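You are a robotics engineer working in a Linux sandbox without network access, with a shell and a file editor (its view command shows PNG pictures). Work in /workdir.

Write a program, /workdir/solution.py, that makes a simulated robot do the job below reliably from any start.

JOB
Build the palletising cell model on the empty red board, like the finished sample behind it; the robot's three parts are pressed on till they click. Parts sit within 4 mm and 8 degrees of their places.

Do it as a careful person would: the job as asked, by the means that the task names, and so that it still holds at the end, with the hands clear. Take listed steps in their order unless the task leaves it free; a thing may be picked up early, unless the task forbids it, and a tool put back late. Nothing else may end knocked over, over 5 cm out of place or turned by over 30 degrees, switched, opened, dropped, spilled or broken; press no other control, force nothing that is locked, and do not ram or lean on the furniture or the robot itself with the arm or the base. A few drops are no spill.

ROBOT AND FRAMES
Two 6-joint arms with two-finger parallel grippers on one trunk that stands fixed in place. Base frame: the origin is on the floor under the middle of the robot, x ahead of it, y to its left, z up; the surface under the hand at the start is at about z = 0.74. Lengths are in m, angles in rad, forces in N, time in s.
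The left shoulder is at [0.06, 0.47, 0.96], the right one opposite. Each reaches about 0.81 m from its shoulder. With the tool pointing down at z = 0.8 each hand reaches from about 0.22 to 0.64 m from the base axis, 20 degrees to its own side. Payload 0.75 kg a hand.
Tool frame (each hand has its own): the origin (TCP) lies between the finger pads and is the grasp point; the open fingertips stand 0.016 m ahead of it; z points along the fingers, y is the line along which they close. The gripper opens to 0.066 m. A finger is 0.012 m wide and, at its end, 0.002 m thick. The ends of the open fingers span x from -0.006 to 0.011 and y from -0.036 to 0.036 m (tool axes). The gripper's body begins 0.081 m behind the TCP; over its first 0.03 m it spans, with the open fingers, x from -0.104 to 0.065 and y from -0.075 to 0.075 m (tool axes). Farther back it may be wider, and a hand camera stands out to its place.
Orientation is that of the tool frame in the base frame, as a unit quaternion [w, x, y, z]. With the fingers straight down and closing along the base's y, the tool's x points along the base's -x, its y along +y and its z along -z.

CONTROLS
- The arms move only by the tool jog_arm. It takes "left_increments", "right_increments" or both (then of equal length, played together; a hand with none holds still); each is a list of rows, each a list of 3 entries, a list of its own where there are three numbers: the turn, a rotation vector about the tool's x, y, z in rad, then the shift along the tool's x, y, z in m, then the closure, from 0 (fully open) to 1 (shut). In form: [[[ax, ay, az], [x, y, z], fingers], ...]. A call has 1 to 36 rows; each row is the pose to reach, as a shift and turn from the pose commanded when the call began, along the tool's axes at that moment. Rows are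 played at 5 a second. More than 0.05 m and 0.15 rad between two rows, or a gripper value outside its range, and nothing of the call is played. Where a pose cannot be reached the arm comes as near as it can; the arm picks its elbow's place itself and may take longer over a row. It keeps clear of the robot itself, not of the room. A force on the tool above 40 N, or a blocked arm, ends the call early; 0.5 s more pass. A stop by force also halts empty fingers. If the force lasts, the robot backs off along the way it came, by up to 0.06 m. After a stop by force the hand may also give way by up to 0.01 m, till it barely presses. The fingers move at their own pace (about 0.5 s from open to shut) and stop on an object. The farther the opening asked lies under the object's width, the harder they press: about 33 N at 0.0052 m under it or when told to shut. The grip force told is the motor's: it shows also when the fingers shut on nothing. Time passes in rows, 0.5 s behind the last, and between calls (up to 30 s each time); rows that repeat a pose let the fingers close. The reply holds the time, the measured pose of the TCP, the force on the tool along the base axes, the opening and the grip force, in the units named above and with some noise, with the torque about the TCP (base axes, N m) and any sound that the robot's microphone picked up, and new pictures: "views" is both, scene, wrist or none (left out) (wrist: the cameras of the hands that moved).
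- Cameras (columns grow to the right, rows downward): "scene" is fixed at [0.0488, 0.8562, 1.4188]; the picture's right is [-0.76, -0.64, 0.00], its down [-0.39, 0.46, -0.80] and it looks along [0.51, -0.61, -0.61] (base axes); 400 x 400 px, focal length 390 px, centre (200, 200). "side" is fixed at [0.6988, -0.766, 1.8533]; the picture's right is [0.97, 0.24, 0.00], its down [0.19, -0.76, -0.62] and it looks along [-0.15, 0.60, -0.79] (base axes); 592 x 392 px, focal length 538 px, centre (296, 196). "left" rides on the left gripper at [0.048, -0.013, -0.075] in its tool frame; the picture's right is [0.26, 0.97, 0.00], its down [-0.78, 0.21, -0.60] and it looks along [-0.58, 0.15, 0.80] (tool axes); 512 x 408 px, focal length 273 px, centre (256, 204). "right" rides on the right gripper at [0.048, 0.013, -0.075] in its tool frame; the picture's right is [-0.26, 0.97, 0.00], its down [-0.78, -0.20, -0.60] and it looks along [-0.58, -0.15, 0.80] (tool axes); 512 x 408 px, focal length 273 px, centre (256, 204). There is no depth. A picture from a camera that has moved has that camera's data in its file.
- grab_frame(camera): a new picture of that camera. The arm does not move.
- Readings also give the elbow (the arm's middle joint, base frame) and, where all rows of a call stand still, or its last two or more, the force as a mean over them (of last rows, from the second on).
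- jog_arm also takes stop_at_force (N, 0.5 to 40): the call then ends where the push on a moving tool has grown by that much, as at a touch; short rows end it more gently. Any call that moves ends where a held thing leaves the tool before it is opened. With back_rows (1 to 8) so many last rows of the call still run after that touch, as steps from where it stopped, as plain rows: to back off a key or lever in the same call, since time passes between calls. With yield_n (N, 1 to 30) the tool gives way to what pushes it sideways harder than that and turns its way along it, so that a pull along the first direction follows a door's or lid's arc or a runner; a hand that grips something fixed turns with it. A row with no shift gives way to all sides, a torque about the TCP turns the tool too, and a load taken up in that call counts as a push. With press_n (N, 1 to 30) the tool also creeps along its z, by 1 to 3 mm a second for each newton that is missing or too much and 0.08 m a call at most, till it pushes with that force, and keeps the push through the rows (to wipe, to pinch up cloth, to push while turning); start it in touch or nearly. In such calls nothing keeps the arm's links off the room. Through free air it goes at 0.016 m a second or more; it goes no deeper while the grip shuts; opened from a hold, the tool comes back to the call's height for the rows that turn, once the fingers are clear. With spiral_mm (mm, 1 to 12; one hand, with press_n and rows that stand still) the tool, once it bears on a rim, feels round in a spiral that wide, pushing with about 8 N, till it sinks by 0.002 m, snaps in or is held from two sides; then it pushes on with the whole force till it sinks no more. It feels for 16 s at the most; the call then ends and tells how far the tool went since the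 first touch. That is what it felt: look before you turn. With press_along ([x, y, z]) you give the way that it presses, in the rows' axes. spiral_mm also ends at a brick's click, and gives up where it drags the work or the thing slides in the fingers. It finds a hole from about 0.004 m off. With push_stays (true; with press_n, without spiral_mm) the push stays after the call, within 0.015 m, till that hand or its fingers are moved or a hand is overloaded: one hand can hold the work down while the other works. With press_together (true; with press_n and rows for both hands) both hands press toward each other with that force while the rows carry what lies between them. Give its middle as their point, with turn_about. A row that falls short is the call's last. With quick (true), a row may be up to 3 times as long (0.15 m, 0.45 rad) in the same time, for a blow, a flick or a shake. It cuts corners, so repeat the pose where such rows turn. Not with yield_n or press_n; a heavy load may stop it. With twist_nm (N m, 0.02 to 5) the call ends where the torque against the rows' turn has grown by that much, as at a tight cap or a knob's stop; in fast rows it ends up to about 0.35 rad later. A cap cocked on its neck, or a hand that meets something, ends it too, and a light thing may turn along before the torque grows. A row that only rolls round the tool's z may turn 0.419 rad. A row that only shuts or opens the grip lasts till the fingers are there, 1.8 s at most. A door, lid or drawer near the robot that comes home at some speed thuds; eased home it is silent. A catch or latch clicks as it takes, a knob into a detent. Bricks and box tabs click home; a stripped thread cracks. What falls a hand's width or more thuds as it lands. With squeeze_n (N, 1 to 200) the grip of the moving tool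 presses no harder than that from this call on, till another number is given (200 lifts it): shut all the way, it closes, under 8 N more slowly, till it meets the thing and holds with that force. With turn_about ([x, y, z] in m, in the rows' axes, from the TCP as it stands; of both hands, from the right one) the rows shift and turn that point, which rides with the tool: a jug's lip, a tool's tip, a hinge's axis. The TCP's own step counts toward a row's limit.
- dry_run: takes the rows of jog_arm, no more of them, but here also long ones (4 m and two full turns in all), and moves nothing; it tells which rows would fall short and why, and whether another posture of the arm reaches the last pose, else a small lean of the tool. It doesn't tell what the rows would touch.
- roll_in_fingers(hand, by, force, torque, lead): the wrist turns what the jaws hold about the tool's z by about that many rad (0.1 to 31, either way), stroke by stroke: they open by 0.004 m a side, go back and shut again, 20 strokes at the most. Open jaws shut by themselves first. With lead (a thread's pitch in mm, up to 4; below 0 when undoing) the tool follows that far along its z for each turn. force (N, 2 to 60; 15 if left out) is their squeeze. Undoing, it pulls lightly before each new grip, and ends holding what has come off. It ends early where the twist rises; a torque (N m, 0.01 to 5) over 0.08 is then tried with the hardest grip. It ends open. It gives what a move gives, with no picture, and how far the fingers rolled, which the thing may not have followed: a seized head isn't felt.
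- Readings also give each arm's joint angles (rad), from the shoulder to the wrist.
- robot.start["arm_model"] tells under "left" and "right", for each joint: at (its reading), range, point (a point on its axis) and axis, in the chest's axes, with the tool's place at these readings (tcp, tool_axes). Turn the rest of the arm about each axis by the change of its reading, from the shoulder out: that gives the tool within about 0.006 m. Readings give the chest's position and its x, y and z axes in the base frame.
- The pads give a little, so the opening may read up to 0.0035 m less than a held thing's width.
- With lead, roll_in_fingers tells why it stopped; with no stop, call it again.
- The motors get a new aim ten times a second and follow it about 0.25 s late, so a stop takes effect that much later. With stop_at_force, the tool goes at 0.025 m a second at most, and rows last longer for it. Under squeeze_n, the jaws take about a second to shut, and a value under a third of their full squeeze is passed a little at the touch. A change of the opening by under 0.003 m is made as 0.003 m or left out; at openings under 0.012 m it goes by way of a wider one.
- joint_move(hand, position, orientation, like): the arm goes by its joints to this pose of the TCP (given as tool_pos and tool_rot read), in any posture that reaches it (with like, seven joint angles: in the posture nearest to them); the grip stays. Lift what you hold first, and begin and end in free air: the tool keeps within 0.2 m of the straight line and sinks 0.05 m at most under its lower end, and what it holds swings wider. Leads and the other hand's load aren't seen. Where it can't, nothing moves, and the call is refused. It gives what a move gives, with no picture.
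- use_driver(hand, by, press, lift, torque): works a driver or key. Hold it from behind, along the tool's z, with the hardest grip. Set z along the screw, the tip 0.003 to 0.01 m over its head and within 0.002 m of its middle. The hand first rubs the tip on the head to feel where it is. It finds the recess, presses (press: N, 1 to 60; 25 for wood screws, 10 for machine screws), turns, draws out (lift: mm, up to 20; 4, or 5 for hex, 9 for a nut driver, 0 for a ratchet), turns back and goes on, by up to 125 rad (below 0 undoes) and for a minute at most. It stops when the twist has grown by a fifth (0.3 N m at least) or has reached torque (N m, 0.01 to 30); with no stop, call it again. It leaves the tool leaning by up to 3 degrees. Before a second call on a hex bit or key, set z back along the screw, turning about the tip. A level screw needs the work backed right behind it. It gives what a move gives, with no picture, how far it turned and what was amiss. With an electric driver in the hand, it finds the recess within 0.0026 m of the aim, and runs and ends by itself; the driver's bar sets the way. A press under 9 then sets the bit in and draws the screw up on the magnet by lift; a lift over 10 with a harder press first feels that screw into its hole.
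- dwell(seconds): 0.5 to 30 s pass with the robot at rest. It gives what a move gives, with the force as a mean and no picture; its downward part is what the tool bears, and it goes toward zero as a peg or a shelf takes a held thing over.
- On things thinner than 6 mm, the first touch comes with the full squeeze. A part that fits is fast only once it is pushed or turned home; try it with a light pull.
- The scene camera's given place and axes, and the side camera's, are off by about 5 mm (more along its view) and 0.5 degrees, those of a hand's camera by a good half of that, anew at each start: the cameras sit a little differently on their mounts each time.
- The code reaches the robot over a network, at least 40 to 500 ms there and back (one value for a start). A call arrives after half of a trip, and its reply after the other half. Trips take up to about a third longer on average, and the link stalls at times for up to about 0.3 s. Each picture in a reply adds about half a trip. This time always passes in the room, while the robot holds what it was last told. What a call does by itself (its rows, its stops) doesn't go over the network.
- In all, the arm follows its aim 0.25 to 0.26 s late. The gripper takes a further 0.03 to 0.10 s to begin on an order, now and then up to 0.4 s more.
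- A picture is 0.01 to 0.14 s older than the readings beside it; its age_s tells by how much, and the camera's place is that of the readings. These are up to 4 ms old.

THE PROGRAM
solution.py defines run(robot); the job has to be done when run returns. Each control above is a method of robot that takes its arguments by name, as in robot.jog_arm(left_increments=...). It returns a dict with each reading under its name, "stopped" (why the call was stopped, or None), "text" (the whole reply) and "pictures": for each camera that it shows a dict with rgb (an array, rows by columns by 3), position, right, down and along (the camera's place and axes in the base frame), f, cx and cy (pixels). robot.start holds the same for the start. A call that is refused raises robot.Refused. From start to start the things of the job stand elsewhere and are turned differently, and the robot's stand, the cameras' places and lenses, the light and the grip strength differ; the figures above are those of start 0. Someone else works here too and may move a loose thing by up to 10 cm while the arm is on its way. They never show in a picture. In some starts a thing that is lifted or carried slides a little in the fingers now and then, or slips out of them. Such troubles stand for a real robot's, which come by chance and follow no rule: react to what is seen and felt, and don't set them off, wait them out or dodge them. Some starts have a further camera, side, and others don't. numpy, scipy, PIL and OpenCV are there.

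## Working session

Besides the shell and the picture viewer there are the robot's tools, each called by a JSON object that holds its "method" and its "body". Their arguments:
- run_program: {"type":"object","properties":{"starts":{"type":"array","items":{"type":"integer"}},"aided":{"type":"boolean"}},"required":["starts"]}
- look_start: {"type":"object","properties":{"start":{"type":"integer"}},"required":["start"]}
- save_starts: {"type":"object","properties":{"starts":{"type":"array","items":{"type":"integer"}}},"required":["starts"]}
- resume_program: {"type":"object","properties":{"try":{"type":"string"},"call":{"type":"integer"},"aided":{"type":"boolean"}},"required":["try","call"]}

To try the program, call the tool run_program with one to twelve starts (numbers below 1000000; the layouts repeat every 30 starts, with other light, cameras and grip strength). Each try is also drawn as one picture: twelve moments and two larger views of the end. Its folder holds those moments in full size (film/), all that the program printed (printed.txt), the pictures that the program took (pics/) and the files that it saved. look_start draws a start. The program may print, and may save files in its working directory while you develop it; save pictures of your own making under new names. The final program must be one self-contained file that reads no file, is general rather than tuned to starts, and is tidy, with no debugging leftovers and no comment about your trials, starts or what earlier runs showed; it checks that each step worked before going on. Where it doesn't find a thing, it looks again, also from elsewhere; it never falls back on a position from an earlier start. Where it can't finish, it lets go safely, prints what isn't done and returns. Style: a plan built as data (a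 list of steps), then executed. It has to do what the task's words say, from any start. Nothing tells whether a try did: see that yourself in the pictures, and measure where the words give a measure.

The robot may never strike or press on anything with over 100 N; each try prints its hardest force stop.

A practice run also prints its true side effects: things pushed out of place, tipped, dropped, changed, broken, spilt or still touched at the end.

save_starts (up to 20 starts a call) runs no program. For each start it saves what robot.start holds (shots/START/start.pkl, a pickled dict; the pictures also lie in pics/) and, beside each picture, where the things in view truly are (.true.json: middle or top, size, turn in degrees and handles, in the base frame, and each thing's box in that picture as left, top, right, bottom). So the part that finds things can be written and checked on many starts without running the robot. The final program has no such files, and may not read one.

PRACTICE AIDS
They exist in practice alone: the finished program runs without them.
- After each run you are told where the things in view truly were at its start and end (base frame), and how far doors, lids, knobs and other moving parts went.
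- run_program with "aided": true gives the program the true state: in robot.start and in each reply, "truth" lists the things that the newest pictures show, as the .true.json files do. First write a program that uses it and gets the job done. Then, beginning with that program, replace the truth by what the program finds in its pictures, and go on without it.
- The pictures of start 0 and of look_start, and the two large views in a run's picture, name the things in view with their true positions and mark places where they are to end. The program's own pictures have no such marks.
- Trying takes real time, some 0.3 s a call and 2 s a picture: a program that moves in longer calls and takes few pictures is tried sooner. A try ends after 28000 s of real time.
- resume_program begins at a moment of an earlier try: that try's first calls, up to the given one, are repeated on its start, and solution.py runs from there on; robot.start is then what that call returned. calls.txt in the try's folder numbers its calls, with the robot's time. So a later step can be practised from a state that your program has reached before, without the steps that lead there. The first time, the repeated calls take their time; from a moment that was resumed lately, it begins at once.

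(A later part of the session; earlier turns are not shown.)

{"method": "run_program", "body": {"starts": [90,118,112,110,103,97,92,115,116,94,98]}}

```text
start 90: the program ran to its end; ended at 2211 s after 909 calls; force stops 0; side effects: none; picture: runs/026_start90/film.png
truly, at the start (base frame, m): model board middle [0.518, 0.193, 0.755], turned -92.0 degrees; magazine post middle [0.621, 0.57, 0.798], turned -90.0 degrees; model fence middle [0.653, -0.038, 0.789], turned -18.0 degrees; magazine post middle [0.621, 0.522, 0.798], turned -90.0 degrees; model fence middle [0.638, -0.086, 0.789], turned -18.0 degrees; magazine post middle [0.62, 0.474, 0.798], turned -90.0 degrees; model fence middle [0.622, -0.133, 0.789], turned -18.0 degrees; model beacon middle [0.62, 0.426, 0.798], turned -90.0 degrees; model pallet middle [0.465, -0.066, 0.748], turned -111.0 degrees; model cabinet middle [0.35, 0.21, 0.783], turned 55.0 degrees; model wheel middle [0.463, 0.459, 0.752], turned 120.0 degrees; model wheel middle [0.786, 0.57, 0.752], turned -126.0 degrees; model wheel middle [0.679, 0.277, 0.752], turned 33.0 degrees; model wheel middle [0.508, 0.62, 0.752], turned -105.0 degrees; model wheel middle [0.378, 0.523, 0.752], turned 44.0 degrees; robot base middle [0.36, -0.242, 0.763], turned 24.0 degrees
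truly, at the end (base frame, m): model board middle [0.518, 0.193, 0.755], turned -92.0 degrees; magazine post middle [0.464, 0.334, 0.806], turned 103.0 degrees; model fence middle [0.535, 0.039, 0.797], turned -2.0 degrees; magazine post middle [0.504, 0.309, 0.806], turned -17.0 degrees; model fence middle [0.608, 0.132, 0.797], turned 88.0 degrees; magazine post middle [0.463, 0.287, 0.806], turned -32.0 degrees; model fence middle [0.612, 0.23, 0.797], turned 88.0 degrees; model beacon middle [0.603, 0.052, 0.806], turned 132.0 degrees; model pallet middle [0.48, 0.096, 0.764], turned -92.0 degrees; model cabinet middle [0.595, 0.319, 0.799], turned -92.0 degrees; model wheel middle [0.476, 0.309, 0.782], turned 95.0 degrees; model wheel middle [0.805, 0.573, 0.752], turned -123.0 degrees; model wheel middle [0.504, 0.096, 0.784], turned 69.0 degrees; model wheel middle [0.478, 0.31, 0.806], turned -141.0 degrees; model wheel middle [0.477, 0.31, 0.83], turned 24.0 degrees; robot base middle [0.484, 0.207, 0.78], turned -92.0 degrees
pallet wheel 2: there is nothing between the fingers
pallet wheel 2: there is nothing between the fingers
pallet wheel 2: there is no room to take the wheel that way
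Not done: pallet wheel 2

start 118: the program ran to its end; ended at 1802 s after 830 calls; force stops 0; side effects: none; picture: runs/026_start118/film.png
truly, at the start (base frame, m): model board middle [0.438, 0.061, 0.755], turned -92.0 degrees; magazine post middle [0.552, 0.459, 0.798], turned -92.0 degrees; model fence middle [0.536, -0.222, 0.789], turned 2.0 degrees; magazine post middle [0.55, 0.411, 0.798], turned -92.0 degrees; model fence middle [0.537, -0.272, 0.789], turned 2.0 degrees; magazine post middle [0.548, 0.363, 0.798], turned -92.0 degrees; model fence middle [0.539, -0.321, 0.789], turned 2.0 degrees; model beacon middle [0.547, 0.315, 0.798], turned -92.0 degrees; model pallet middle [0.317, -0.202, 0.748], turned -109.0 degrees; model cabinet middle [0.629, 0.261, 0.783], turned 35.0 degrees; model wheel middle [0.323, 0.458, 0.752], turned 53.0 degrees; model wheel middle [0.462, 0.447, 0.752], turned -51.0 degrees; model wheel middle [0.605, 0.145, 0.752], turned 126.0 degrees; model wheel middle [0.476, 0.329, 0.752], turned 23.0 degrees; model wheel middle [0.277, 0.126, 0.752], turned 106.0 degrees; robot base middle [0.407, -0.445, 0.763], turned -12.0 degrees
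truly, at the end (base frame, m): model board middle [0.438, 0.061, 0.755], turned -92.0 degrees; magazine post middle [0.424, 0.177, 0.806], turned -107.0 degrees; model fence middle [0.531, 0.099, 0.797], turned 88.0 degrees; magazine post middle [0.382, 0.154, 0.806], turned -136.0 degrees; model fence middle [0.529, 0.001, 0.797], turned 88.0 degrees; magazine post middle [0.384, 0.201, 0.806], turned -137.0 degrees; model fence middle [0.456, -0.093, 0.797], turned -2.0 degrees; model beacon middle [0.525, -0.079, 0.806], turned -31.0 degrees; model pallet middle [0.4, -0.036, 0.764], turned -92.0 degrees; model cabinet middle [0.514, 0.187, 0.799], turned -91.0 degrees; model wheel middle [0.397, 0.178, 0.806], turned 11.0 degrees; model wheel middle [0.394, 0.177, 0.83], turned 119.0 degrees; model wheel middle [0.376, -0.034, 0.784], turned 112.0 degrees; model wheel middle [0.425, -0.036, 0.784], turned -7.0 degrees; model wheel middle [0.396, 0.178, 0.782], turned 113.0 degrees; robot base middle [0.404, 0.074, 0.78], turned -92.0 degrees
The model is built.

start 112: the program ran to its end; ended at 2376 s after 1030 calls; force stops 0; side effects: none; picture: runs/026_start112/film.png
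truly, at the start (base frame, m): model board middle [0.423, 0.037, 0.755], turned 90.0 degrees; magazine post middle [0.465, 0.417, 0.798], turned -67.0 degrees; model fence middle [0.542, -0.196, 0.789], turned 5.0 degrees; magazine post middle [0.483, 0.373, 0.798], turned -67.0 degrees; model fence middle [0.547, -0.245, 0.789], turned 5.0 degrees; magazine post middle [0.502, 0.329, 0.798], turned -67.0 degrees; model fence middle [0.551, -0.295, 0.789], turned 5.0 degrees; model beacon middle [0.521, 0.285, 0.798], turned -67.0 degrees; model pallet middle [0.358, -0.219, 0.748], turned 122.0 degrees; model cabinet middle [0.555, 0.541, 0.783], turned 34.0 degrees; model wheel middle [0.29, 0.292, 0.752], turned 121.0 degrees; model wheel middle [0.285, 0.45, 0.752], turned -145.0 degrees; model wheel middle [0.327, 0.372, 0.752], turned 99.0 degrees; model wheel middle [0.363, 0.493, 0.752], turned -14.0 degrees; model wheel middle [0.601, 0.24, 0.752], turned -60.0 degrees; robot base middle [0.556, -0.407, 0.763], turned -48.0 degrees
truly, at the end (base frame, m): model board middle [0.423, 0.037, 0.755], turned 90.0 degrees; magazine post middle [0.482, -0.054, 0.806], turned 91.0 degrees; model fence middle [0.33, 0.095, 0.797], turned 90.0 degrees; magazine post middle [0.483, -0.101, 0.806], turned 89.0 degrees; model fence middle [0.399, 0.191, 0.797], turned 0.0 degrees; magazine post middle [0.441, -0.078, 0.806], turned 105.0 degrees; model fence middle [0.331, -0.003, 0.797], turned 90.0 degrees; model beacon middle [0.331, 0.175, 0.806], turned -120.0 degrees; model pallet middle [0.457, 0.135, 0.764], turned 91.0 degrees; model cabinet middle [0.352, -0.091, 0.799], turned 90.0 degrees; model wheel middle [0.468, -0.078, 0.806], turned -109.0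 degrees; model wheel middle [0.467, -0.076, 0.83], turned 17.0 degrees; model wheel middle [0.468, -0.078, 0.782], turned -107.0 degrees; model wheel middle [0.433, 0.135, 0.784], turned -74.0 degrees; model wheel middle [0.48, 0.135, 0.784], turned 134.0 degrees; robot base middle [0.458, 0.025, 0.78], turned 90.0 degrees
The model is built.

start 110: the program ran to its end; ended at 2563 s after 1133 calls; force stops 0; side effects: none; picture: runs/026_start110/film.png
truly, at the start (base frame, m): model board middle [0.464, -0.058, 0.755], turned 79.0 degrees; magazine post middle [0.555, 0.352, 0.798], turned -85.0 degrees; model fence middle [0.575, -0.292, 0.789], turned 2.0 degrees; magazine post middle [0.559, 0.304, 0.798], turned -85.0 degrees; model fence middle [0.576, -0.342, 0.789], turned 2.0 degrees; magazine post middle [0.564, 0.257, 0.798], turned -85.0 degrees; model fence middle [0.578, -0.392, 0.789], turned 2.0 degrees; model beacon middle [0.568, 0.209, 0.798], turned -85.0 degrees; model pallet middle [0.415, -0.326, 0.748], turned -56.0 degrees; model cabinet middle [0.641, 0.244, 0.783], turned -168.0 degrees; model wheel middle [0.461, 0.205, 0.752], turned 74.0 degrees; model wheel middle [0.291, 0.266, 0.752], turned 170.0 degrees; model wheel middle [0.669, 0.335, 0.752], turned -136.0 degrees; model wheel middle [0.472, 0.332, 0.752], turned -13.0 degrees; model wheel middle [0.461, 0.41, 0.752], turned -44.0 degrees; robot base middle [0.43, -0.481, 0.763], turned -36.0 degrees
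truly, at the end (base frame, m): model board middle [0.463, -0.059, 0.755], turned 79.0 degrees; magazine post middle [0.503, -0.16, 0.806], turned -105.0 degrees; model fence middle [0.472, 0.096, 0.797], turned 169.0 degrees; magazine post middle [0.493, -0.206, 0.806], turned -26.0 degrees; model fence middle [0.385, 0.016, 0.797], turned 79.0 degrees; magazine post middle [0.458, -0.175, 0.806], turned -56.0 degrees; model fence middle [0.365, -0.08, 0.797], turned 79.0 degrees; model beacon middle [0.402, 0.094, 0.806], turned 3.0 degrees; model pallet middle [0.517, 0.031, 0.764], turned 79.0 degrees; model cabinet middle [0.367, -0.17, 0.799], turned 78.0 degrees; model wheel middle [0.486, -0.18, 0.782], turned -34.0 degrees; model wheel middle [0.487, -0.181, 0.83], turned 47.0 degrees; model wheel middle [0.54, 0.026, 0.784], turned -117.0 degrees; model wheel middle [0.493, 0.034, 0.784], turned 164.0 degrees; model wheel middle [0.486, -0.181, 0.806], turned 150.0 degrees; robot base middle [0.495, -0.078, 0.78], turned 79.0 degrees
post 2: that is out of the arm's reach
The model is built.

start 103: the program ran to its end; ended at 2140 s after 878 calls; force stops 0; side effects: none; picture: runs/026_start103/film.png
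truly, at the start (base frame, m): model board middle [0.448, -0.036, 0.755], turned -178.0 degrees; magazine post middle [0.549, 0.323, 0.798], turned -94.0 degrees; model fence middle [0.512, -0.247, 0.789], turned 13.0 degrees; magazine post middle [0.546, 0.275, 0.798], turned -94.0 degrees; model fence middle [0.523, -0.296, 0.789], turned 13.0 degrees; magazine post middle [0.543, 0.227, 0.798], turned -94.0 degrees; model fence middle [0.534, -0.344, 0.789], turned 13.0 degrees; model beacon middle [0.54, 0.18, 0.798], turned -94.0 degrees; model pallet middle [0.324, -0.232, 0.748], turned 40.0 degrees; model cabinet middle [0.702, 0.272, 0.783], turned -83.0 degrees; model wheel middle [0.312, 0.236, 0.752], turned 66.0 degrees; model wheel middle [0.42, 0.275, 0.752], turned -55.0 degrees; model wheel middle [0.457, 0.446, 0.752], turned -130.0 degrees; model wheel middle [0.639, 0.169, 0.752], turned 149.0 degrees; model wheel middle [0.355, 0.147, 0.752], turned 64.0 degrees; robot base middle [0.535, -0.538, 0.763], turned -56.0 degrees
truly, at the end (base frame, m): model board middle [0.447, -0.036, 0.755], turned -178.0 degrees; magazine post middle [0.584, 0.026, 0.806], turned 1.0 degrees; model fence middle [0.294, -0.063, 0.797], turned 92.0 degrees; magazine post middle [0.537, 0.025, 0.806], turned 167.0 degrees; magazine post middle [0.562, -0.015, 0.806], turned 151.0 degrees; model fence middle [0.49, -0.127, 0.797], turned 2.0 degrees; model beacon middle [0.312, -0.13, 0.806], turned -178.0 degrees; model pallet middle [0.348, -0.004, 0.764], turned 2.0 degrees; model cabinet middle [0.577, -0.104, 0.799], turned -179.0 degrees; model wheel middle [0.56, 0.012, 0.806], turned -109.0 degrees; model wheel middle [0.35, -0.028, 0.784], turned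 146.0 degrees; model wheel middle [0.56, 0.012, 0.782], turned 30.0 degrees; model wheel middle [0.348, 0.02, 0.784], turned 22.0 degrees; model wheel middle [0.56, 0.012, 0.83], turned -131.0 degrees; robot base middle [0.458, -0.001, 0.78], turned -179.0 degrees; upper arm middle [0.46, -0.001, 0.849], turned -178.0 degrees
cabinet: the cabinet does not lie as it seemed to
The model is built.

start 97: the program ran to its end; ended at 2469 s after 1046 calls; force stops 0; side effects: none; picture: runs/026_start97/film.png
truly, at the start (base frame, m): model board middle [0.472, -0.049, 0.755], turned -86.0 degrees; magazine post middle [0.552, 0.331, 0.798], turned -89.0 degrees; model fence middle [0.539, -0.307, 0.789], turned -2.0 degrees; magazine post middle [0.553, 0.283, 0.798], turned -89.0 degrees; model fence middle [0.537, -0.357, 0.789], turned -2.0 degrees; magazine post middle [0.554, 0.235, 0.798], turned -89.0 degrees; model fence middle [0.536, -0.407, 0.789], turned -2.0 degrees; model beacon middle [0.554, 0.187, 0.798], turned -89.0 degrees; model pallet middle [0.319, -0.315, 0.748], turned -102.0 degrees; model cabinet middle [0.634, 0.2, 0.783], turned 164.0 degrees; model wheel middle [0.472, 0.2, 0.752], turned 113.0 degrees; model wheel middle [0.434, 0.285, 0.752], turned -6.0 degrees; model wheel middle [0.456, 0.362, 0.752], turned -178.0 degrees; model wheel middle [0.444, 0.459, 0.752], turned 64.0 degrees; model wheel middle [0.332, 0.262, 0.752], turned 129.0 degrees; robot base middle [0.329, -0.496, 0.763], turned 168.0 degrees
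truly, at the end (base frame, m): model board middle [0.472, -0.049, 0.755], turned -86.0 degrees; magazine post middle [0.403, 0.085, 0.806], turned -48.0 degrees; model fence middle [0.568, -0.1, 0.797], turned 94.0 degrees; magazine post middle [0.445, 0.064, 0.806], turned 79.0 degrees; model fence middle [0.505, -0.201, 0.797], turned 4.0 degrees; magazine post middle [0.407, 0.038, 0.806], turned -145.0 degrees; model fence middle [0.561, -0.002, 0.797], turned -86.0 degrees; model beacon middle [0.572, -0.18, 0.806], turned -131.0 degrees; model pallet middle [0.444, -0.149, 0.764], turned -86.0 degrees; model cabinet middle [0.534, 0.084, 0.799], turned -86.0 degrees; model wheel middle [0.42, -0.151, 0.784], turned -18.0 degrees; model wheel middle [0.418, 0.062, 0.806], turned 1.0 degrees; model wheel middle [0.418, 0.061, 0.83], turned 125.0 degrees; model wheel middle [0.418, 0.062, 0.782], turned 30.0 degrees; model wheel middle [0.468, -0.149, 0.784], turned 38.0 degrees; robot base middle [0.436, -0.039, 0.78], turned -86.0 degrees
post 1: there is nothing between the fingers
post 1: the post does not lie as it seemed to
cabinet: the cabinet does not lie as it seemed to
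cabinet: the cabinet does not lie as it seemed to
forearm: the arm did not get there
forearm: the arm did not get there
forearm: the arm did not get there
The model is built.

start 92: the program ran to its end; ended at 1756 s after 775 calls; force stops 0; side effects: none; picture: runs/026_start92/film.png
truly, at the start (base frame, m): model board middle [0.509, 0.029, 0.755], turned -93.0 degrees; magazine post middle [0.533, 0.482, 0.798], turned -84.0 degrees; model fence middle [0.612, -0.196, 0.789], turned -1.0 degrees; magazine post middle [0.538, 0.434, 0.798], turned -84.0 degrees; model fence middle [0.61, -0.246, 0.789], turned -1.0 degrees; magazine post middle [0.543, 0.386, 0.798], turned -84.0 degrees; model fence middle [0.609, -0.296, 0.789], turned -1.0 degrees; model beacon middle [0.548, 0.338, 0.798], turned -84.0 degrees; model pallet middle [0.492, -0.218, 0.748], turned -98.0 degrees; model cabinet middle [0.329, 0.087, 0.783], turned -140.0 degrees; model wheel middle [0.57, 0.252, 0.752], turned 81.0 degrees; model wheel middle [0.493, 0.266, 0.752], turned -61.0 degrees; model wheel middle [0.674, 0.441, 0.752], turned -141.0 degrees; model wheel middle [0.342, 0.18, 0.752], turned -132.0 degrees; model wheel middle [0.369, 0.252, 0.752], turned 65.0 degrees; robot base middle [0.428, -0.309, 0.763], turned 16.0 degrees
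truly, at the end (base frame, m): model board middle [0.509, 0.029, 0.755], turned -93.0 degrees; magazine post middle [0.498, 0.145, 0.806], turned 102.0 degrees; model fence middle [0.598, -0.034, 0.797], turned 87.0 degrees; magazine post middle [0.455, 0.124, 0.806], turned -123.0 degrees; model fence middle [0.603, 0.064, 0.797], turned -93.0 degrees; magazine post middle [0.458, 0.171, 0.806], turned -123.0 degrees; model fence middle [0.522, -0.125, 0.797], turned -3.0 degrees; model beacon middle [0.591, -0.113, 0.806], turned -137.0 degrees; model pallet middle [0.468, -0.066, 0.764], turned 87.0 degrees; model cabinet middle [0.588, 0.153, 0.799], turned -93.0 degrees; model wheel middle [0.47, 0.146, 0.806], turned 60.0 degrees; model wheel middle [0.471, 0.147, 0.83], turned -16.0 degrees; model wheel middle [0.444, -0.065, 0.784], turned -135.0 degrees; model wheel middle [0.492, -0.069, 0.784], turned -78.0 degrees; model wheel middle [0.47, 0.147, 0.782], turned 50.0 degrees; robot base middle [0.475, 0.043, 0.78], turned -93.0 degrees
The model is built.

start 115: the program ran to its end; ended at 1945 s after 799 calls; force stops 0; side effects: none; picture: runs/026_start115/film.png
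truly, at the start (base frame, m): model board middle [0.489, 0.023, 0.755], turned -91.0 degrees; magazine post middle [0.596, 0.394, 0.798], turned -83.0 degrees; model fence middle [0.635, -0.256, 0.789], turned 20.0 degrees; magazine post middle [0.602, 0.346, 0.798], turned -83.0 degrees; model fence middle [0.652, -0.303, 0.789], turned 20.0 degrees; magazine post middle [0.608, 0.299, 0.798], turned -83.0 degrees; model fence middle [0.67, -0.35, 0.789], turned 20.0 degrees; model beacon middle [0.615, 0.251, 0.798], turned -83.0 degrees; model pallet middle [0.501, -0.234, 0.748], turned -67.0 degrees; model cabinet middle [0.648, 0.139, 0.783], turned -118.0 degrees; model wheel middle [0.531, 0.498, 0.752], turned -177.0 degrees; model wheel middle [0.357, 0.479, 0.752], turned -149.0 degrees; model wheel middle [0.402, 0.346, 0.752], turned -90.0 degrees; model wheel middle [0.324, 0.058, 0.752], turned 84.0 degrees; model wheel middle [0.531, 0.29, 0.752], turned -9.0 degrees; robot base middle [0.533, -0.447, 0.763], turned 7.0 degrees
truly, at the end (base frame, m): model board middle [0.489, 0.023, 0.755], turned -91.0 degrees; magazine post middle [0.432, 0.115, 0.806], turned -121.0 degrees; model fence middle [0.508, -0.132, 0.797], turned -1.0 degrees; magazine post middle [0.473, 0.138, 0.806], turned -57.0 degrees; model fence middle [0.579, -0.037, 0.797], turned 89.0 degrees; magazine post middle [0.432, 0.162, 0.806], turned -122.0 degrees; model fence middle [0.581, 0.061, 0.797], turned 89.0 degrees; model beacon middle [0.576, -0.117, 0.806], turned 119.0 degrees; model pallet middle [0.452, -0.075, 0.764], turned -91.0 degrees; model cabinet middle [0.563, 0.149, 0.799], turned -91.0 degrees; model wheel middle [0.446, 0.138, 0.806], turned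 138.0 degrees; model wheel middle [0.476, -0.075, 0.784], turned -9.0 degrees; model wheel middle [0.446, 0.138, 0.83], turned -106.0 degrees; model wheel middle [0.445, 0.138, 0.782], turned 96.0 degrees; model wheel middle [0.428, -0.075, 0.784], turned 53.0 degrees; robot base middle [0.454, 0.035, 0.78], turned -91.0 degrees
cabinet: the cabinet does not lie as it seemed to
The model is built.

start 116: the program ran to its end; ended at 1907 s after 945 calls; force stops 0; side effects: none; picture: runs/026_start116/film.png
truly, at the start (base frame, m): model board middle [0.449, 0.029, 0.755], turned -89.0 degrees; magazine post middle [0.541, 0.485, 0.798], turned -94.0 degrees; model fence middle [0.566, -0.222, 0.789], turned 7.0 degrees; magazine post middle [0.538, 0.437, 0.798], turned -94.0 degrees; model fence middle [0.572, -0.272, 0.789], turned 7.0 degrees; magazine post middle [0.534, 0.389, 0.798], turned -94.0 degrees; model fence middle [0.578, -0.322, 0.789], turned 7.0 degrees; model beacon middle [0.531, 0.341, 0.798], turned -94.0 degrees; model pallet middle [0.435, -0.236, 0.748], turned 60.0 degrees; model cabinet middle [0.608, -0.067, 0.783], turned 16.0 degrees; model wheel middle [0.271, 0.134, 0.752], turned -59.0 degrees; model wheel middle [0.703, 0.366, 0.752], turned -105.0 degrees; model wheel middle [0.368, 0.317, 0.752], turned -14.0 degrees; model wheel middle [0.307, 0.402, 0.752], turned 85.0 degrees; model wheel middle [0.58, 0.261, 0.752], turned -178.0 degrees; robot base middle [0.617, -0.437, 0.763], turned -3.0 degrees
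truly, at the end (base frame, m): model board middle [0.449, 0.028, 0.755], turned -89.0 degrees; magazine post middle [0.388, 0.166, 0.806], turned -166.0 degrees; model fence middle [0.54, 0.07, 0.797], turned 91.0 degrees; magazine post middle [0.429, 0.143, 0.806], turned -104.0 degrees; model fence middle [0.542, -0.028, 0.797], turned 91.0 degrees; magazine post middle [0.389, 0.119, 0.806], turned -120.0 degrees; model fence middle [0.474, -0.125, 0.797], turned 1.0 degrees; model beacon middle [0.542, -0.108, 0.806], turned -28.0 degrees; model pallet middle [0.415, -0.07, 0.764], turned 91.0 degrees; model cabinet middle [0.518, 0.157, 0.799], turned -89.0 degrees; model wheel middle [0.403, 0.143, 0.782], turned -85.0 degrees; model wheel middle [0.392, -0.071, 0.784], turned -114.0 degrees; model wheel middle [0.403, 0.143, 0.806], turned -65.0 degrees; model wheel middle [0.44, -0.069, 0.784], turned -158.0 degrees; model wheel middle [0.402, 0.142, 0.83], turned -131.0 degrees; robot base middle [0.414, 0.04, 0.78], turned -89.0 degrees
pallet: there is nothing between the fingers
cabinet: the cabinet does not lie as it seemed to
cabinet: something is in the fingers' way
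cabinet: something is in the fingers' way
The model is built.

start 94: the program ran to its end; ended at 2016 s after 875 calls; force stops 0; side effects: none; picture: runs/026_start94/film.png
truly, at the start (base frame, m): model board middle [0.444, 0.076, 0.755], turned -15.0 degrees; magazine post middle [0.565, 0.437, 0.798], turned -90.0 degrees; model fence middle [0.601, -0.205, 0.789], turned -12.0 degrees; magazine post middle [0.565, 0.389, 0.798], turned -90.0 degrees; model fence middle [0.59, -0.254, 0.789], turned -12.0 degrees; magazine post middle [0.565, 0.341, 0.798], turned -90.0 degrees; model fence middle [0.58, -0.303, 0.789], turned -12.0 degrees; model beacon middle [0.565, 0.293, 0.798], turned -90.0 degrees; model pallet middle [0.447, -0.156, 0.748], turned 74.0 degrees; model cabinet middle [0.46, 0.33, 0.783], turned 54.0 degrees; model wheel middle [0.471, 0.434, 0.752], turned 167.0 degrees; model wheel middle [0.655, 0.396, 0.752], turned 51.0 degrees; model wheel middle [0.347, 0.414, 0.752], turned -101.0 degrees; model wheel middle [0.358, 0.527, 0.752], turned -137.0 degrees; model wheel middle [0.368, 0.296, 0.752], turned 113.0 degrees; robot base middle [0.565, -0.429, 0.763], turned -162.0 degrees
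truly, at the end (base frame, m): model board middle [0.444, 0.075, 0.755], turned -15.0 degrees; magazine post middle [0.328, 0.087, 0.806], turned -121.0 degrees; model fence middle [0.598, 0.057, 0.797], turned 75.0 degrees; magazine post middle [0.34, 0.042, 0.806], turned -135.0 degrees; model fence middle [0.429, 0.174, 0.797], turned -15.0 degrees; magazine post middle [0.294, 0.054, 0.806], turned -136.0 degrees; model fence middle [0.523, 0.149, 0.797], turned 165.0 degrees; model beacon middle [0.6, 0.126, 0.806], turned 30.0 degrees; model pallet middle [0.529, 0.016, 0.764], turned 165.0 degrees; model cabinet middle [0.338, 0.177, 0.799], turned -15.0 degrees; model wheel middle [0.535, 0.039, 0.784], turned -101.0 degrees; model wheel middle [0.523, -0.007, 0.784], turned 21.0 degrees; model wheel middle [0.321, 0.061, 0.806], turned -162.0 degrees; model wheel middle [0.32, 0.061, 0.782], turned 147.0 degrees; model wheel middle [0.321, 0.062, 0.83], turned -176.0 degrees; robot base middle [0.423, 0.044, 0.78], turned -14.0 degrees
The model is built.

start 98: the program ran to its end; ended at 2481 s after 1042 calls; force stops 0; side effects: model wheel on the floor; model wheel is still touched; picture: runs/026_start98/film.png
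truly, at the start (base frame, m): model board middle [0.436, 0.075, 0.755], turned -88.0 degrees; magazine post middle [0.574, 0.457, 0.798], turned -89.0 degrees; model fence middle [0.599, -0.216, 0.789], turned 20.0 degrees; magazine post middle [0.575, 0.409, 0.798], turned -89.0 degrees; model fence middle [0.617, -0.263, 0.789], turned 20.0 degrees; magazine post middle [0.576, 0.361, 0.798], turned -89.0 degrees; model fence middle [0.634, -0.31, 0.789], turned 20.0 degrees; model beacon middle [0.577, 0.313, 0.798], turned -89.0 degrees; model pallet middle [0.473, -0.243, 0.748], turned -118.0 degrees; model cabinet middle [0.439, 0.332, 0.783], turned 72.0 degrees; model wheel middle [0.316, 0.382, 0.752], turned 101.0 degrees; model wheel middle [0.703, 0.328, 0.752], turned 157.0 degrees; model wheel middle [0.315, 0.302, 0.752], turned -92.0 degrees; model wheel middle [0.615, 0.149, 0.752], turned 86.0 degrees; model wheel middle [0.339, 0.469, 0.752], turned 118.0 degrees; robot base middle [0.543, -0.451, 0.763], turned 27.0 degrees
truly, at the end (base frame, m): model board middle [0.436, 0.076, 0.755], turned -88.0 degrees; magazine post middle [0.415, 0.19, 0.806], turned -134.0 degrees; model fence middle [0.53, 0.02, 0.797], turned 91.0 degrees; magazine post middle [0.374, 0.213, 0.806], turned -122.0 degrees; model fence middle [0.462, -0.078, 0.797], turned 2.0 degrees; magazine post middle [0.375, 0.166, 0.806], turned -122.0 degrees; model fence middle [0.527, 0.119, 0.797], turned 92.0 degrees; model beacon middle [0.53, -0.06, 0.806], turned 135.0 degrees; model pallet middle [0.404, -0.023, 0.764], turned 91.0 degrees; model cabinet middle [0.505, 0.206, 0.799], turned -88.0 degrees; model wheel middle [0.034, 0.101, 0.16], turned 71.0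 degrees; model wheel middle [0.38, -0.021, 0.784], turned -151.0 degrees; model wheel middle [0.024, 0.264, 0.012], turned 42.0 degrees; model wheel middle [0.428, -0.021, 0.784], turned 89.0 degrees; model wheel middle [0.388, 0.19, 0.782], turned 70.0 degrees; robot base middle [0.401, 0.087, 0.78], turned -89.0 degrees
magazine wheel 3: the wheel does not lie as it seemed to
magazine wheel 3: it does not sit right any more
magazine wheel 3: the fingers did not close on the wheel as they should
magazine wheel 3: the wheel is not where it was
magazine wheel 2: it does not sit right any more
magazine wheel 2: the wheel is not where it was
Not done: magazine wheel 2, magazine wheel 3
```

```bash
cd /workdir; cat src/n_hands.py src/o_builder.py src/p_run.py
```

```text
# ---------------------------------------------------------------- handling the parts

GRIP_ERROR, EASE = 0.0032, 0.0055
HOVER, IN_LEAD, ENGAGED = 0.0045, 0.0015, 0.0048
TRIES = 6


class Place(namedtuple("Place", "support seat depth clicks aside", defaults=(0.0, False, np.zeros(3)))):
    """Where a part is to be set down: a pose on a support (or on the table), in a socket of that depth."""

    def goal(self, height=0.0):
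        return shifted(self.support.pose @ self.seat if self.support else self.seat, height * Z)

    def tool(self, thing, height):
        return self.goal(height) @ inv(thing.local)

    def height_of(self, thing):
        return (thing.pose - self.goal())[2, 3]

    def holds(self, thing, distance, angle):
        """Whether the thing is within that distance and angle of this place."""
        kind, T = thing.kind, self.goal()
        R = T[:3, :3].T @ thing.pose[:3, :3]
        turn = math.acos(min(1, R[2, 2])) if kind.round else min(norm(rotvec(R @ spin[:3, :3])) for spin in kind.spins)
        return turn < angle and norm((thing.pose[:3, 3] - T[:3, 3]) * [1, 1, 0.7]) < distance


def hold_on(thing):
    return Hold(thing.parent, inv(thing.local), thing.parent.span, 0.0)


def way_out(tool):
    """The way in which open fingers leave a part: between straight back and straight up."""
    return unit(Z - tool[2, 1] * tool[:3, 1] - tool[:3, 2])


class Hands:
    """Picks parts up, passes them over and puts them in place, checking each move."""

    def __init__(self, world, scout):
        self.world, self.scout = world, scout

    def see(self, arm, thing):
        return self.scout.expect(self.world.look(arm), thing)

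    def shut_on(self, thing, hold):
        """Brings the open fingers round the part and shuts them."""
        arm = hold.arm
        arm.settle(thing.pose @ hold.tool, 0.001, step=0.008)
        if norm(apply(thing.pose @ hold.tool, PAD) - apply(arm.pose, PAD)) > 0.004:
            raise Trouble("something is in the fingers' way")
        arm.grip(0)
        if not hold.width * (0.5 if hold.askew else 1) - GRIP_ERROR < arm.span < hold.width + GRIP_ERROR:
            raise Trouble(f"the fingers did not close on the {thing.kind.name} as they should")
        self.take(arm, thing, apply(hold.tool, PAD))
        if hold.askew:
            pad = apply(arm.pose, PAD)
            thing.loosen(spread([1 * DEG, 1 * DEG, 3 * DEG], [2 * MM, 2 * MM, 0.3 * MM], pivot=pad - thing.pose[:3, 3]))
            thing.or_else = [turned_about(thing.pose, pad, share * hold.askew * Z) for share in (0.33, 0.67, 1)]
            self.world.sight(thing, self.world.look(arm), True)
            thing.or_else = []

    def take(self, arm, thing, pinched):
        """The part rides with the hand from now on; the fingers have drawn its pinched point to their middle."""
        tool, point = arm.pose, apply(thing.pose, pinched)
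        thing.attach(arm)
        thing.fallen = True
        thing.loosen(spread(0.8 * DEG, [0.5 * MM, 2 * MM, 0.5 * MM], tool[:3, :3], point - thing.pose[:3, 3]))
        across_pads = tool[:3, 1] @ (slopes_at(thing, point) - slopes_at(arm, point))[3:]
        weight = np.array([[(0.3 * MM) ** -2]])
        self.world.belief.learn(across_pads[None], weight, weight[0] * (tool[:3, 1] @ (tool[:3, 3] - point)))

    def let_go(self, arm, away=None, distance=0.022):
        """Opens the fingers a little and draws them off."""
        if arm.closure == 1:
            arm.grip(opening_for(arm.span))
        arm.glide(shifted(arm.pose, distance * (way_out(arm.pose) if away is None else away)), 0.008, False)

    def pick(self, thing, hold):
        arm, world, rack = hold.arm, self.world, thing.parent

        def before():
            tool = thing.pose @ hold.tool
            return shifted(tool, 0.018 * way_out(tool))

        Mover(world, arm).rise()
        arm.grip(FULL_OPENING)
        Mover(world, arm).approach(before(), 0.025)
        view = world.look(arm)
        seen = self.scout.expect(view, thing)
        if seen is False:
            seen = self.scout.confirm(thing, [world.other(arm)])
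        self.scout.check_round(view, thing.middle, [thing, rack])
        if hold_costs(arm, (thing.pose @ hold.tool)[None], np.array([hold.width]), world.relief([thing]), True)[0] == np.inf:
            raise Trouble(f"there is no room to take the {thing.kind.name} that way")
        arm.grip(opening_for(hold.width))
        arm.come(before(), 0.002)
        if not (self.see(arm, thing) or seen):
            self.scout.confirm(thing, [world.other(arm)])
        try:
            arm.settle(before(), 0.003)
            self.shut_on(thing, hold)
        except Trouble:
            thing.disturb(2 * DEG, 2 * MM)
            self.let_go(arm)
            raise
        arm.glide(shifted(arm.pose, 0.02 * Z), 0.003, False)
        if rack:
            rack.disturb(0.5 * DEG, 0.7 * MM)
        Mover(world, arm).rise()
        self.check_grip(thing)

    def check_grip(self, thing, view=None):
        """Makes sure how the part lies in the fingers; if the hand's own camera finds it amiss, the other one looks."""
        world, scout = self.world, self.scout
        if scout.expect(view or world.look(thing.parent), thing) is False and not any(
                scout.expect(view, thing) for view in scout.views_of(thing, [world.other(thing.parent)], 2)):
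            raise Trouble(f"the {thing.kind.name} does not show where the hand should hold it")

    def hand_over(self, thing, meeting):
        world, giver, hold = self.world, thing.parent, meeting.taker
        taker, mover = hold.arm, Mover(self.world, thing.parent)

        def before(distance):
            return thing.pose @ hold.tool @ pose(p=-distance * Z)

        mover.travel(mover.joints(meeting.giver_pose))
        seen = self.see(giver, thing)
        Mover(world, taker).rise()
        taker.grip(FULL_OPENING)
        mover = Mover(world, taker)
        mover.travel(mover.joints(before(0.06)))
        thing.disturbed = True
        if not (self.see(taker, thing) or seen):
            raise Trouble(f"the {thing.kind.name} does not show where the hand should hold it")
        if hands_apart(inv(thing.local), giver.width, hold.tool, hold.width) < 0.01:
            raise Trouble(f"the {thing.kind.name} has slid, and leaves no room for the other hand")
        try:
            taker.grip(opening_for(hold.width))
            taker.settle(before(0.045), 0.003)
            taker.settle(before(0.02), 0.002)
            self.see(taker, thing)
            taker.settle(before(0.02), 0.003)
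            self.shut_on(thing, hold)
        except Trouble:
            self.let_go(taker, -taker.pose[:3, 2], 0.06)
            raise
        giver.rest()
        self.let_go(giver, -giver.pose[:3, 2], 0.06)
        taker.rest()
        thing.disturb(1.5 * DEG, 0.7 * MM)

    def put(self, thing, place):
        """Sets the held part down at the place, presses it on if it has to click, and lets go."""
        world, arm, eyes, grip = self.world, thing.parent, [], thing.local
        hover, aside = place.depth + HOVER, world.board.pose[:3, :3] @ place.aside
        Mover(world, arm).approach(shifted(place.tool(thing, hover), aside), 0.025)
        view = world.look(arm)
        if place.support:
            self.scout.expect(view, world.board)
        self.check_grip(thing, view)
        self.check_hold(thing, place, grip)
        arm.come(shifted(place.tool(thing, hover + 0.003), aside), 0.002, thing.local[:3, 3])
        arm.clicked = False
        for _ in range(TRIES):
            self.line_up(thing, place, eyes, grip)
            if self.seat(thing, place, [world.other(arm)] * bool(eyes) + [arm]):
                break
            arm.glide(shifted(arm.pose, (hover - place.height_of(thing)) * Z), 0.003, False)
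            thing.disturb(1 * DEG, 0.5 * MM)
        else:
            raise Trouble(f"the {thing.kind.name} does not go in")
        if thing.held:
            self.ease(thing, place)
        arm.grip(opening_for(arm.span - EASE))
        self.let_go(arm)
        Mover(world, arm).rise()
        arm.grip(FULL_OPENING)

    def check_hold(self, thing, place, grip):
        """Trouble if the part has slid so far from that grip that the hand has no room at the place any more."""
        thing.turn_right_way()
        slid = twist_between(inv(grip), inv(thing.local))
        if norm(slid[:3]) > 20 * DEG or norm(slid[3:]) > 0.006 and hold_costs(
                thing.parent, place.tool(thing, 0.002)[None], np.array([thing.parent.span]), self.world.relief(), True)[0] == np.inf:
            raise Trouble(f"the {thing.kind.name} does not lie in the fingers as it seemed to")

    def watch(self, arms, thing, place):
        """Looks at the part and its place from these hands; tells whether the part showed."""
        seen = False
        for arm in arms:
            view = self.world.look(arm)
            self.scout.take_bearings(view, thing)
            if place.support not in (None, self.world.board):
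                self.world.sight(place.support, view, place.support.disturbed)
            seen |= bool(self.world.sight(thing, view, True))
        return seen

    def doubt(self, thing, place):
        """The spread of the part's foot against its place, in the level direction in which it is widest."""
        foot = thing.pose[:3, 3]
        variances, ways = np.linalg.eigh(self.world.belief.doubt((slopes_at(thing, foot) - slopes_at(place.support, foot))[3:5]))
        return math.sqrt(max(variances[1], 0)) * np.r_[ways[:, 1], 0]

    def line_up(self, thing, place, eyes, grip):
        """Brings the part right over its place. The other hand looks on, from a new side each time."""
        world, arm, other = self.world, thing.parent, self.world.other(thing.parent)
        seen, foot = self.watch([arm], thing, place), thing.kind.load[apply(thing.pose, thing.kind.load)[:, 2] < place.goal(0.04)[2, 3]]
        for views in range(3):
            doubt = self.doubt(thing, place)
            if seen and (not place.support or (views or not place.depth) and norm(doubt) < (0.45 if place.depth else 0.9) * MM):
                break
            if not self.scout.go_to_see([other], some(apply(thing.pose, foot if len(foot) else thing.kind.load)), but=[thing],
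                                        dip=30 * DEG, earlier=eyes[-3:], across=unit(doubt)):
                break
            eyes.append(world.cameras[other].pose[:3, 3])
            seen |= self.watch([other], thing, place)
        if not seen and place.support:
            raise Trouble(f"the {thing.kind.name} does not show where the hand should hold it")
        self.check_hold(thing, place, grip)
        off = norm((thing.pose - place.goal())[:2, 3])
        arm.settle(place.tool(thing, place.depth + HOVER), 0.0007, thing.local[:3, 3], 0.004)
        if off > 0.004 and place.support:
            self.watch([other] * bool(eyes) + [arm], thing, place)
            arm.settle(place.tool(thing, place.depth + HOVER), 0.0007, thing.local[:3, 3], 0.004)

    def seat(self, thing, place, watchers):
        """Lowers the part into its place; tells whether it is home. If not, the hand still holds it."""
        arm, hold = thing.parent, hold_on(thing)
        sunk = self.lower(thing, place)
        if place.depth:
            self.world.board.disturb(0.2 * DEG, 0.5 * MM)
        if not (arm.clicked or place.clicks and sunk > ENGAGED):
            if place.depth and sunk < (IN_LEAD if thing.kind.stands else ENGAGED):
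                return False
            self.ease(thing, place)
            home = not place.support or self.watch(watchers, thing, place) and place.holds(thing, 0.0022 + 0.002 * place.clicks, 4 * DEG)
            if home and not place.clicks:
                return True
            self.shut_on(thing, hold)
            if not home:
                return False
        return self.press(thing, place)

    def lower(self, thing, place):
        """Lowers the held part gently as far as it goes; tells how deep it is in the socket."""
        arm, stalls = thing.parent, 0
        if not place.depth:
            arm.settle(place.tool(thing, 0.001), 0.0007, thing.local[:3, 3], 0.002)
        while stalls < 2 and place.depth and place.height_of(thing) > 0.0022 and not arm.clicked:
            height = place.height_of(thing)
            arm.glide(place.tool(thing, max(min(height, place.depth + 0.001) - 0.0055, 0)), 0.002, False)
            stalls += place.height_of(thing) > height - 0.0015
        return place.depth - place.height_of(thing)

    def ease(self, thing, place):
        """Takes the push off and parts the fingers a little, so that the part sinks home by its weight."""
        arm = thing.parent
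        arm.push(arm.q, thing.pose[:3, 3], 0 * Z)
        thing.attach(None)
        arm.grip(arm.width + EASE)
        fall = max(place.height_of(thing), 0)
        thing.loosen(spread(1.5 * DEG, [1.2 * MM, 1.2 * MM, 1 * MM + fall]))
        thing.disturbed, thing.or_else = True, [shifted(thing.pose, -fall * Z)]

    def press(self, thing, place):
        """Pushes the part straight down, harder and harder; tells whether it clicked."""
        arm, sideways = thing.parent, np.zeros(3)
        start, q = arm.pose, arm.q
        for force in (8, 16, 22, 27, 31, 35, 42, 55):
            q = arm.calibration.joints(shifted(start, (arm.pose - start)[2, 3] * Z), q)
            if arm.clicked or not arm.push(q, place.goal()[:3, 3], force * (sideways - Z)):
                break
            sideways += 0.25 * arm.force * [1, 1, 0] / max(force, 16)
        self.world.board.disturb(0.7 * DEG, 2 * MM)
        return arm.clicked


# ---------------------------------------------------------------- working through the plan

MOST_MOVES = 14
IN_SOCKET = spread(0.6 * DEG, 0.35 * MM)


class Builder:
    """Carries out the steps of a plan, one checked move at a time."""

    def __init__(self, robot):
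        self.world = World(robot)
        self.scout = Scout(self.world)
        self.hands = Hands(self.world, self.scout)
        self.placed, self.moves = {}, Counter()

    def seat(self, step):
        return self.world.board.pose @ step.seat

    def router(self, step, but=(), beside=()):
        relief = self.world.relief(but, [(KINDS[other.kind].shape, self.seat(other)) for other in beside])
        return Router(self.world.arms, KINDS[step.kind], relief, self.seat(step), step.clicks)

    def access(self, step, beside=()):
        """How awkward it is to put this step's part in place, were those of the other steps there already."""
        router = self.router(step, beside=beside)
        return min([route.cost for route in router.finishes(router.all_holds)[:1]] + [20])

    def ordered(self, plan):
        """The steps in an order in which each leaves room for the later ones, found from the last to the first."""
        alone, left, order = {step.name: self.access(step) for step in plan}, list(plan), []
        while left:
            harms = []
            for step in reversed(left):
                if not any(step.name in other.after for other in left):
                    harms.append((self.access(step, [other for other in left if other is not step]) - alone[step.name], step))
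                    if harms[-1][0] < 0.5:
                        break
            last = min(harms, key=lambda harm: harm[0])[1]
            left, order = [step for step in left if step is not last], [last] + order
        return order

    def stock(self, step):
        return [thing for thing in self.world.things if thing.kind.name == step.kind and thing not in self.placed.values()]

    def best_pick(self, step, lenient):
        """The part that is best taken for the step, and its route."""
        options = [(NO_ROUTE, None)]
        for thing in self.stock(step):
            if thing.known:
                router = self.router(step, [thing])
                options.append((router.route(router.picks(thing.pose, lenient), lenient), thing))
        return min(options, key=lambda option: option[0].cost)

    def next_pick(self, plan):
        """The first step that can be done now and does not shut out an earlier one, with its part and route."""
        ready = [step for step in plan if step.name not in self.placed and self.moves[step.name] < MOST_MOVES
                 and all(name in self.placed for name in step.after)]
        for lenient in (False, True):
            for i, step in enumerate(ready):
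                route, thing = self.best_pick(step, lenient)
                if route.hold and (lenient or all(self.access(skipped, [step]) < self.access(skipped) + 3 for skipped in ready[:i])):
                    return step, thing, route
        return None

    def place_for(self, step, plan, T):
        """The place that the pose T stands for; a part that clicks onto another is measured against that one."""
        below = next((other for other in plan if step.clicks and other.name in step.after), None)
        support, origin = (self.placed[below.name], self.seat(below)) if below else (self.world.board, self.world.board.pose)
        return Place(support, inv(origin) @ T, step.depth, step.clicks, np.array(step.aside, float))

    @contextlib.contextmanager
    def trying(self, arm, tool):
        """If this goes wrong, that pose of the hand is less liked from then on."""
        try:
            yield
        except Trouble:
            arm.mishaps.append(tool)
            raise

    def carry_on(self, step, thing, plan):
        """Takes the held part one move nearer to its place; where there is no way, it is set down."""
        hold, router = hold_on(thing), self.router(step)
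        then = self.moves[step.name] <= MOST_MOVES and router.route([hold], True).then or router.anywhere(hold)
        if not then or self.moves[step.name] > MOST_MOVES + 3:
            raise Stuck(f"the {step.name} cannot be set down")
        if isinstance(then, Pass):
            with self.trying(hold.arm, then.giver_pose):
                self.hands.hand_over(thing, then)
            return
        place = self.place_for(step, plan, then.pose) if then.final else Place(None, then.pose)
        with self.trying(hold.arm, then.pose @ hold.tool):
            self.hands.put(thing, place)
            if not then.final:
                return
            if place.depth:
                thing.put(place.goal(), IN_SOCKET, self.world.board)
            else:
                thing.disturb(1 * DEG, 0.7 * MM)
                if self.hands.watch([hold.arm], thing, place) and not place.holds(thing, 0.003, 4 * DEG):
                    raise Trouble("it has shifted as the fingers left it")
                thing.attach(self.world.board)
        self.placed[step.name] = thing

    def recover(self):
        """After trouble: notes what has been dropped, and looks for what is lost."""
        world = self.world
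        for arm in world.arms:
            if arm.closure == 1 and (arm.width < EMPTY or not world.riders(arm)):
                for thing in world.riders(arm):
                    world.lose(thing, True)
                arm.grip(opening_for(arm.span))
            Mover(world, arm).rise()
        for thing in world.things:
            if thing.lost and not thing.hunted:
                thing.hunted = True
                self.scout.hunt([thing], thing.middle * [1, 1, 0] + TABLE_Z * Z)
                thing.hunted = thing.lost

    def audit(self, plan):
        """Looks again at the parts that nothing holds in place; those that do not sit right are to be done again."""
        world = self.world
        steps = [step for step in plan if step.name in self.placed
                 and not any(step.name in other.after and other.name in self.placed and other.seat[2, 3] > step.seat[2, 3]
                             for other in plan)]
        things = [self.placed[step.name] for step in steps]
        for thing in things:
            thing.disturb(0.5 * DEG, 0.5 * MM)
        for step, thing in zip(steps, things):
            missed = 0
            for view in self.scout.views_of(thing, world.arms, 3 * thing.disturbed):
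                self.scout.take_bearings(view)
                missed += world.sight(thing, view, True) is False
                for other in things:
                    if other.disturbed and view.shows(other, 0.9) and norm(other.middle - view.pose[:3, 3]) < 0.28:
                        world.sight(other, view)
                if not thing.disturbed:
                    break
            if thing.disturbed and missed > 1:
                world.lose(thing, True)
            thing.turn_right_way()
            if thing.lost or not (step.clicks or Place(world.board, step.seat).holds(thing, 0.0035, 7 * DEG)):
                print(f"{step.name}: it does not sit right any more")
                thing.attach(None)
                del self.placed[step.name]

    def work(self, plan):
        """Makes one move after another, till no step of the plan can be taken further."""
        while True:
            held = next((thing for thing in self.world.things if thing.held), None)
            if not held:
                choice = self.next_pick(plan)
                if not choice:
                    return
                step, thing, route = choice
            self.moves[step.name] += 1
            try:
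                if held:
                    self.carry_on(step, held, plan)
                elif not thing.way_known:
                    self.scout.inspect(thing)
                else:
                    with self.trying(route.hold.arm, thing.pose @ route.hold.tool):
                        self.hands.pick(thing, route.hold)
            except Trouble as trouble:
                print(f"{step.name}: {trouble}")
                with contextlib.suppress(Trouble):
                    self.recover()

    def build(self, plan):
        self.scout.survey()
        if self.world.board.lost:
            raise Stuck("the board is not to be found")
        plan = self.ordered(plan)
        for _ in range(3):
            self.work(plan)
            self.audit(plan)
            if len(self.placed) == len(plan):
                return
            lost = [thing for thing in self.world.things if thing.lost and thing.kind.pinches]
            for thing in lost:
                thing.fallen = True
            self.scout.hunt(lost)

    def clear_hands(self):
        """Leaves what is still held as low as it can be brought, and takes both hands home."""
        for arm in self.world.arms * 3:
            with contextlib.suppress(Trouble):
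                for thing in self.world.riders(arm):
                    fall = self.world.relief().gap(apply(arm.pose, self.world.carried(arm)), 0.0).min()
                    arm.glide(shifted(arm.pose, min(0.002 - fall, 0) * Z), 0.005, False)
                    thing.attach(None)
                    self.hands.let_go(arm)
                if np.abs(arm.q - PARK).max() > 0.1:
                    Mover(self.world, arm).travel(PARK)


def run(robot):
    builder = Builder(robot)
    try:
        builder.build(PLAN)
    except (Stuck, Trouble) as trouble:
        print(trouble)
    builder.clear_hands()
    missing = [step.name for step in PLAN if step.name not in builder.placed]
    print("Not done: " + ", ".join(missing) if missing else "The model is built.")
```

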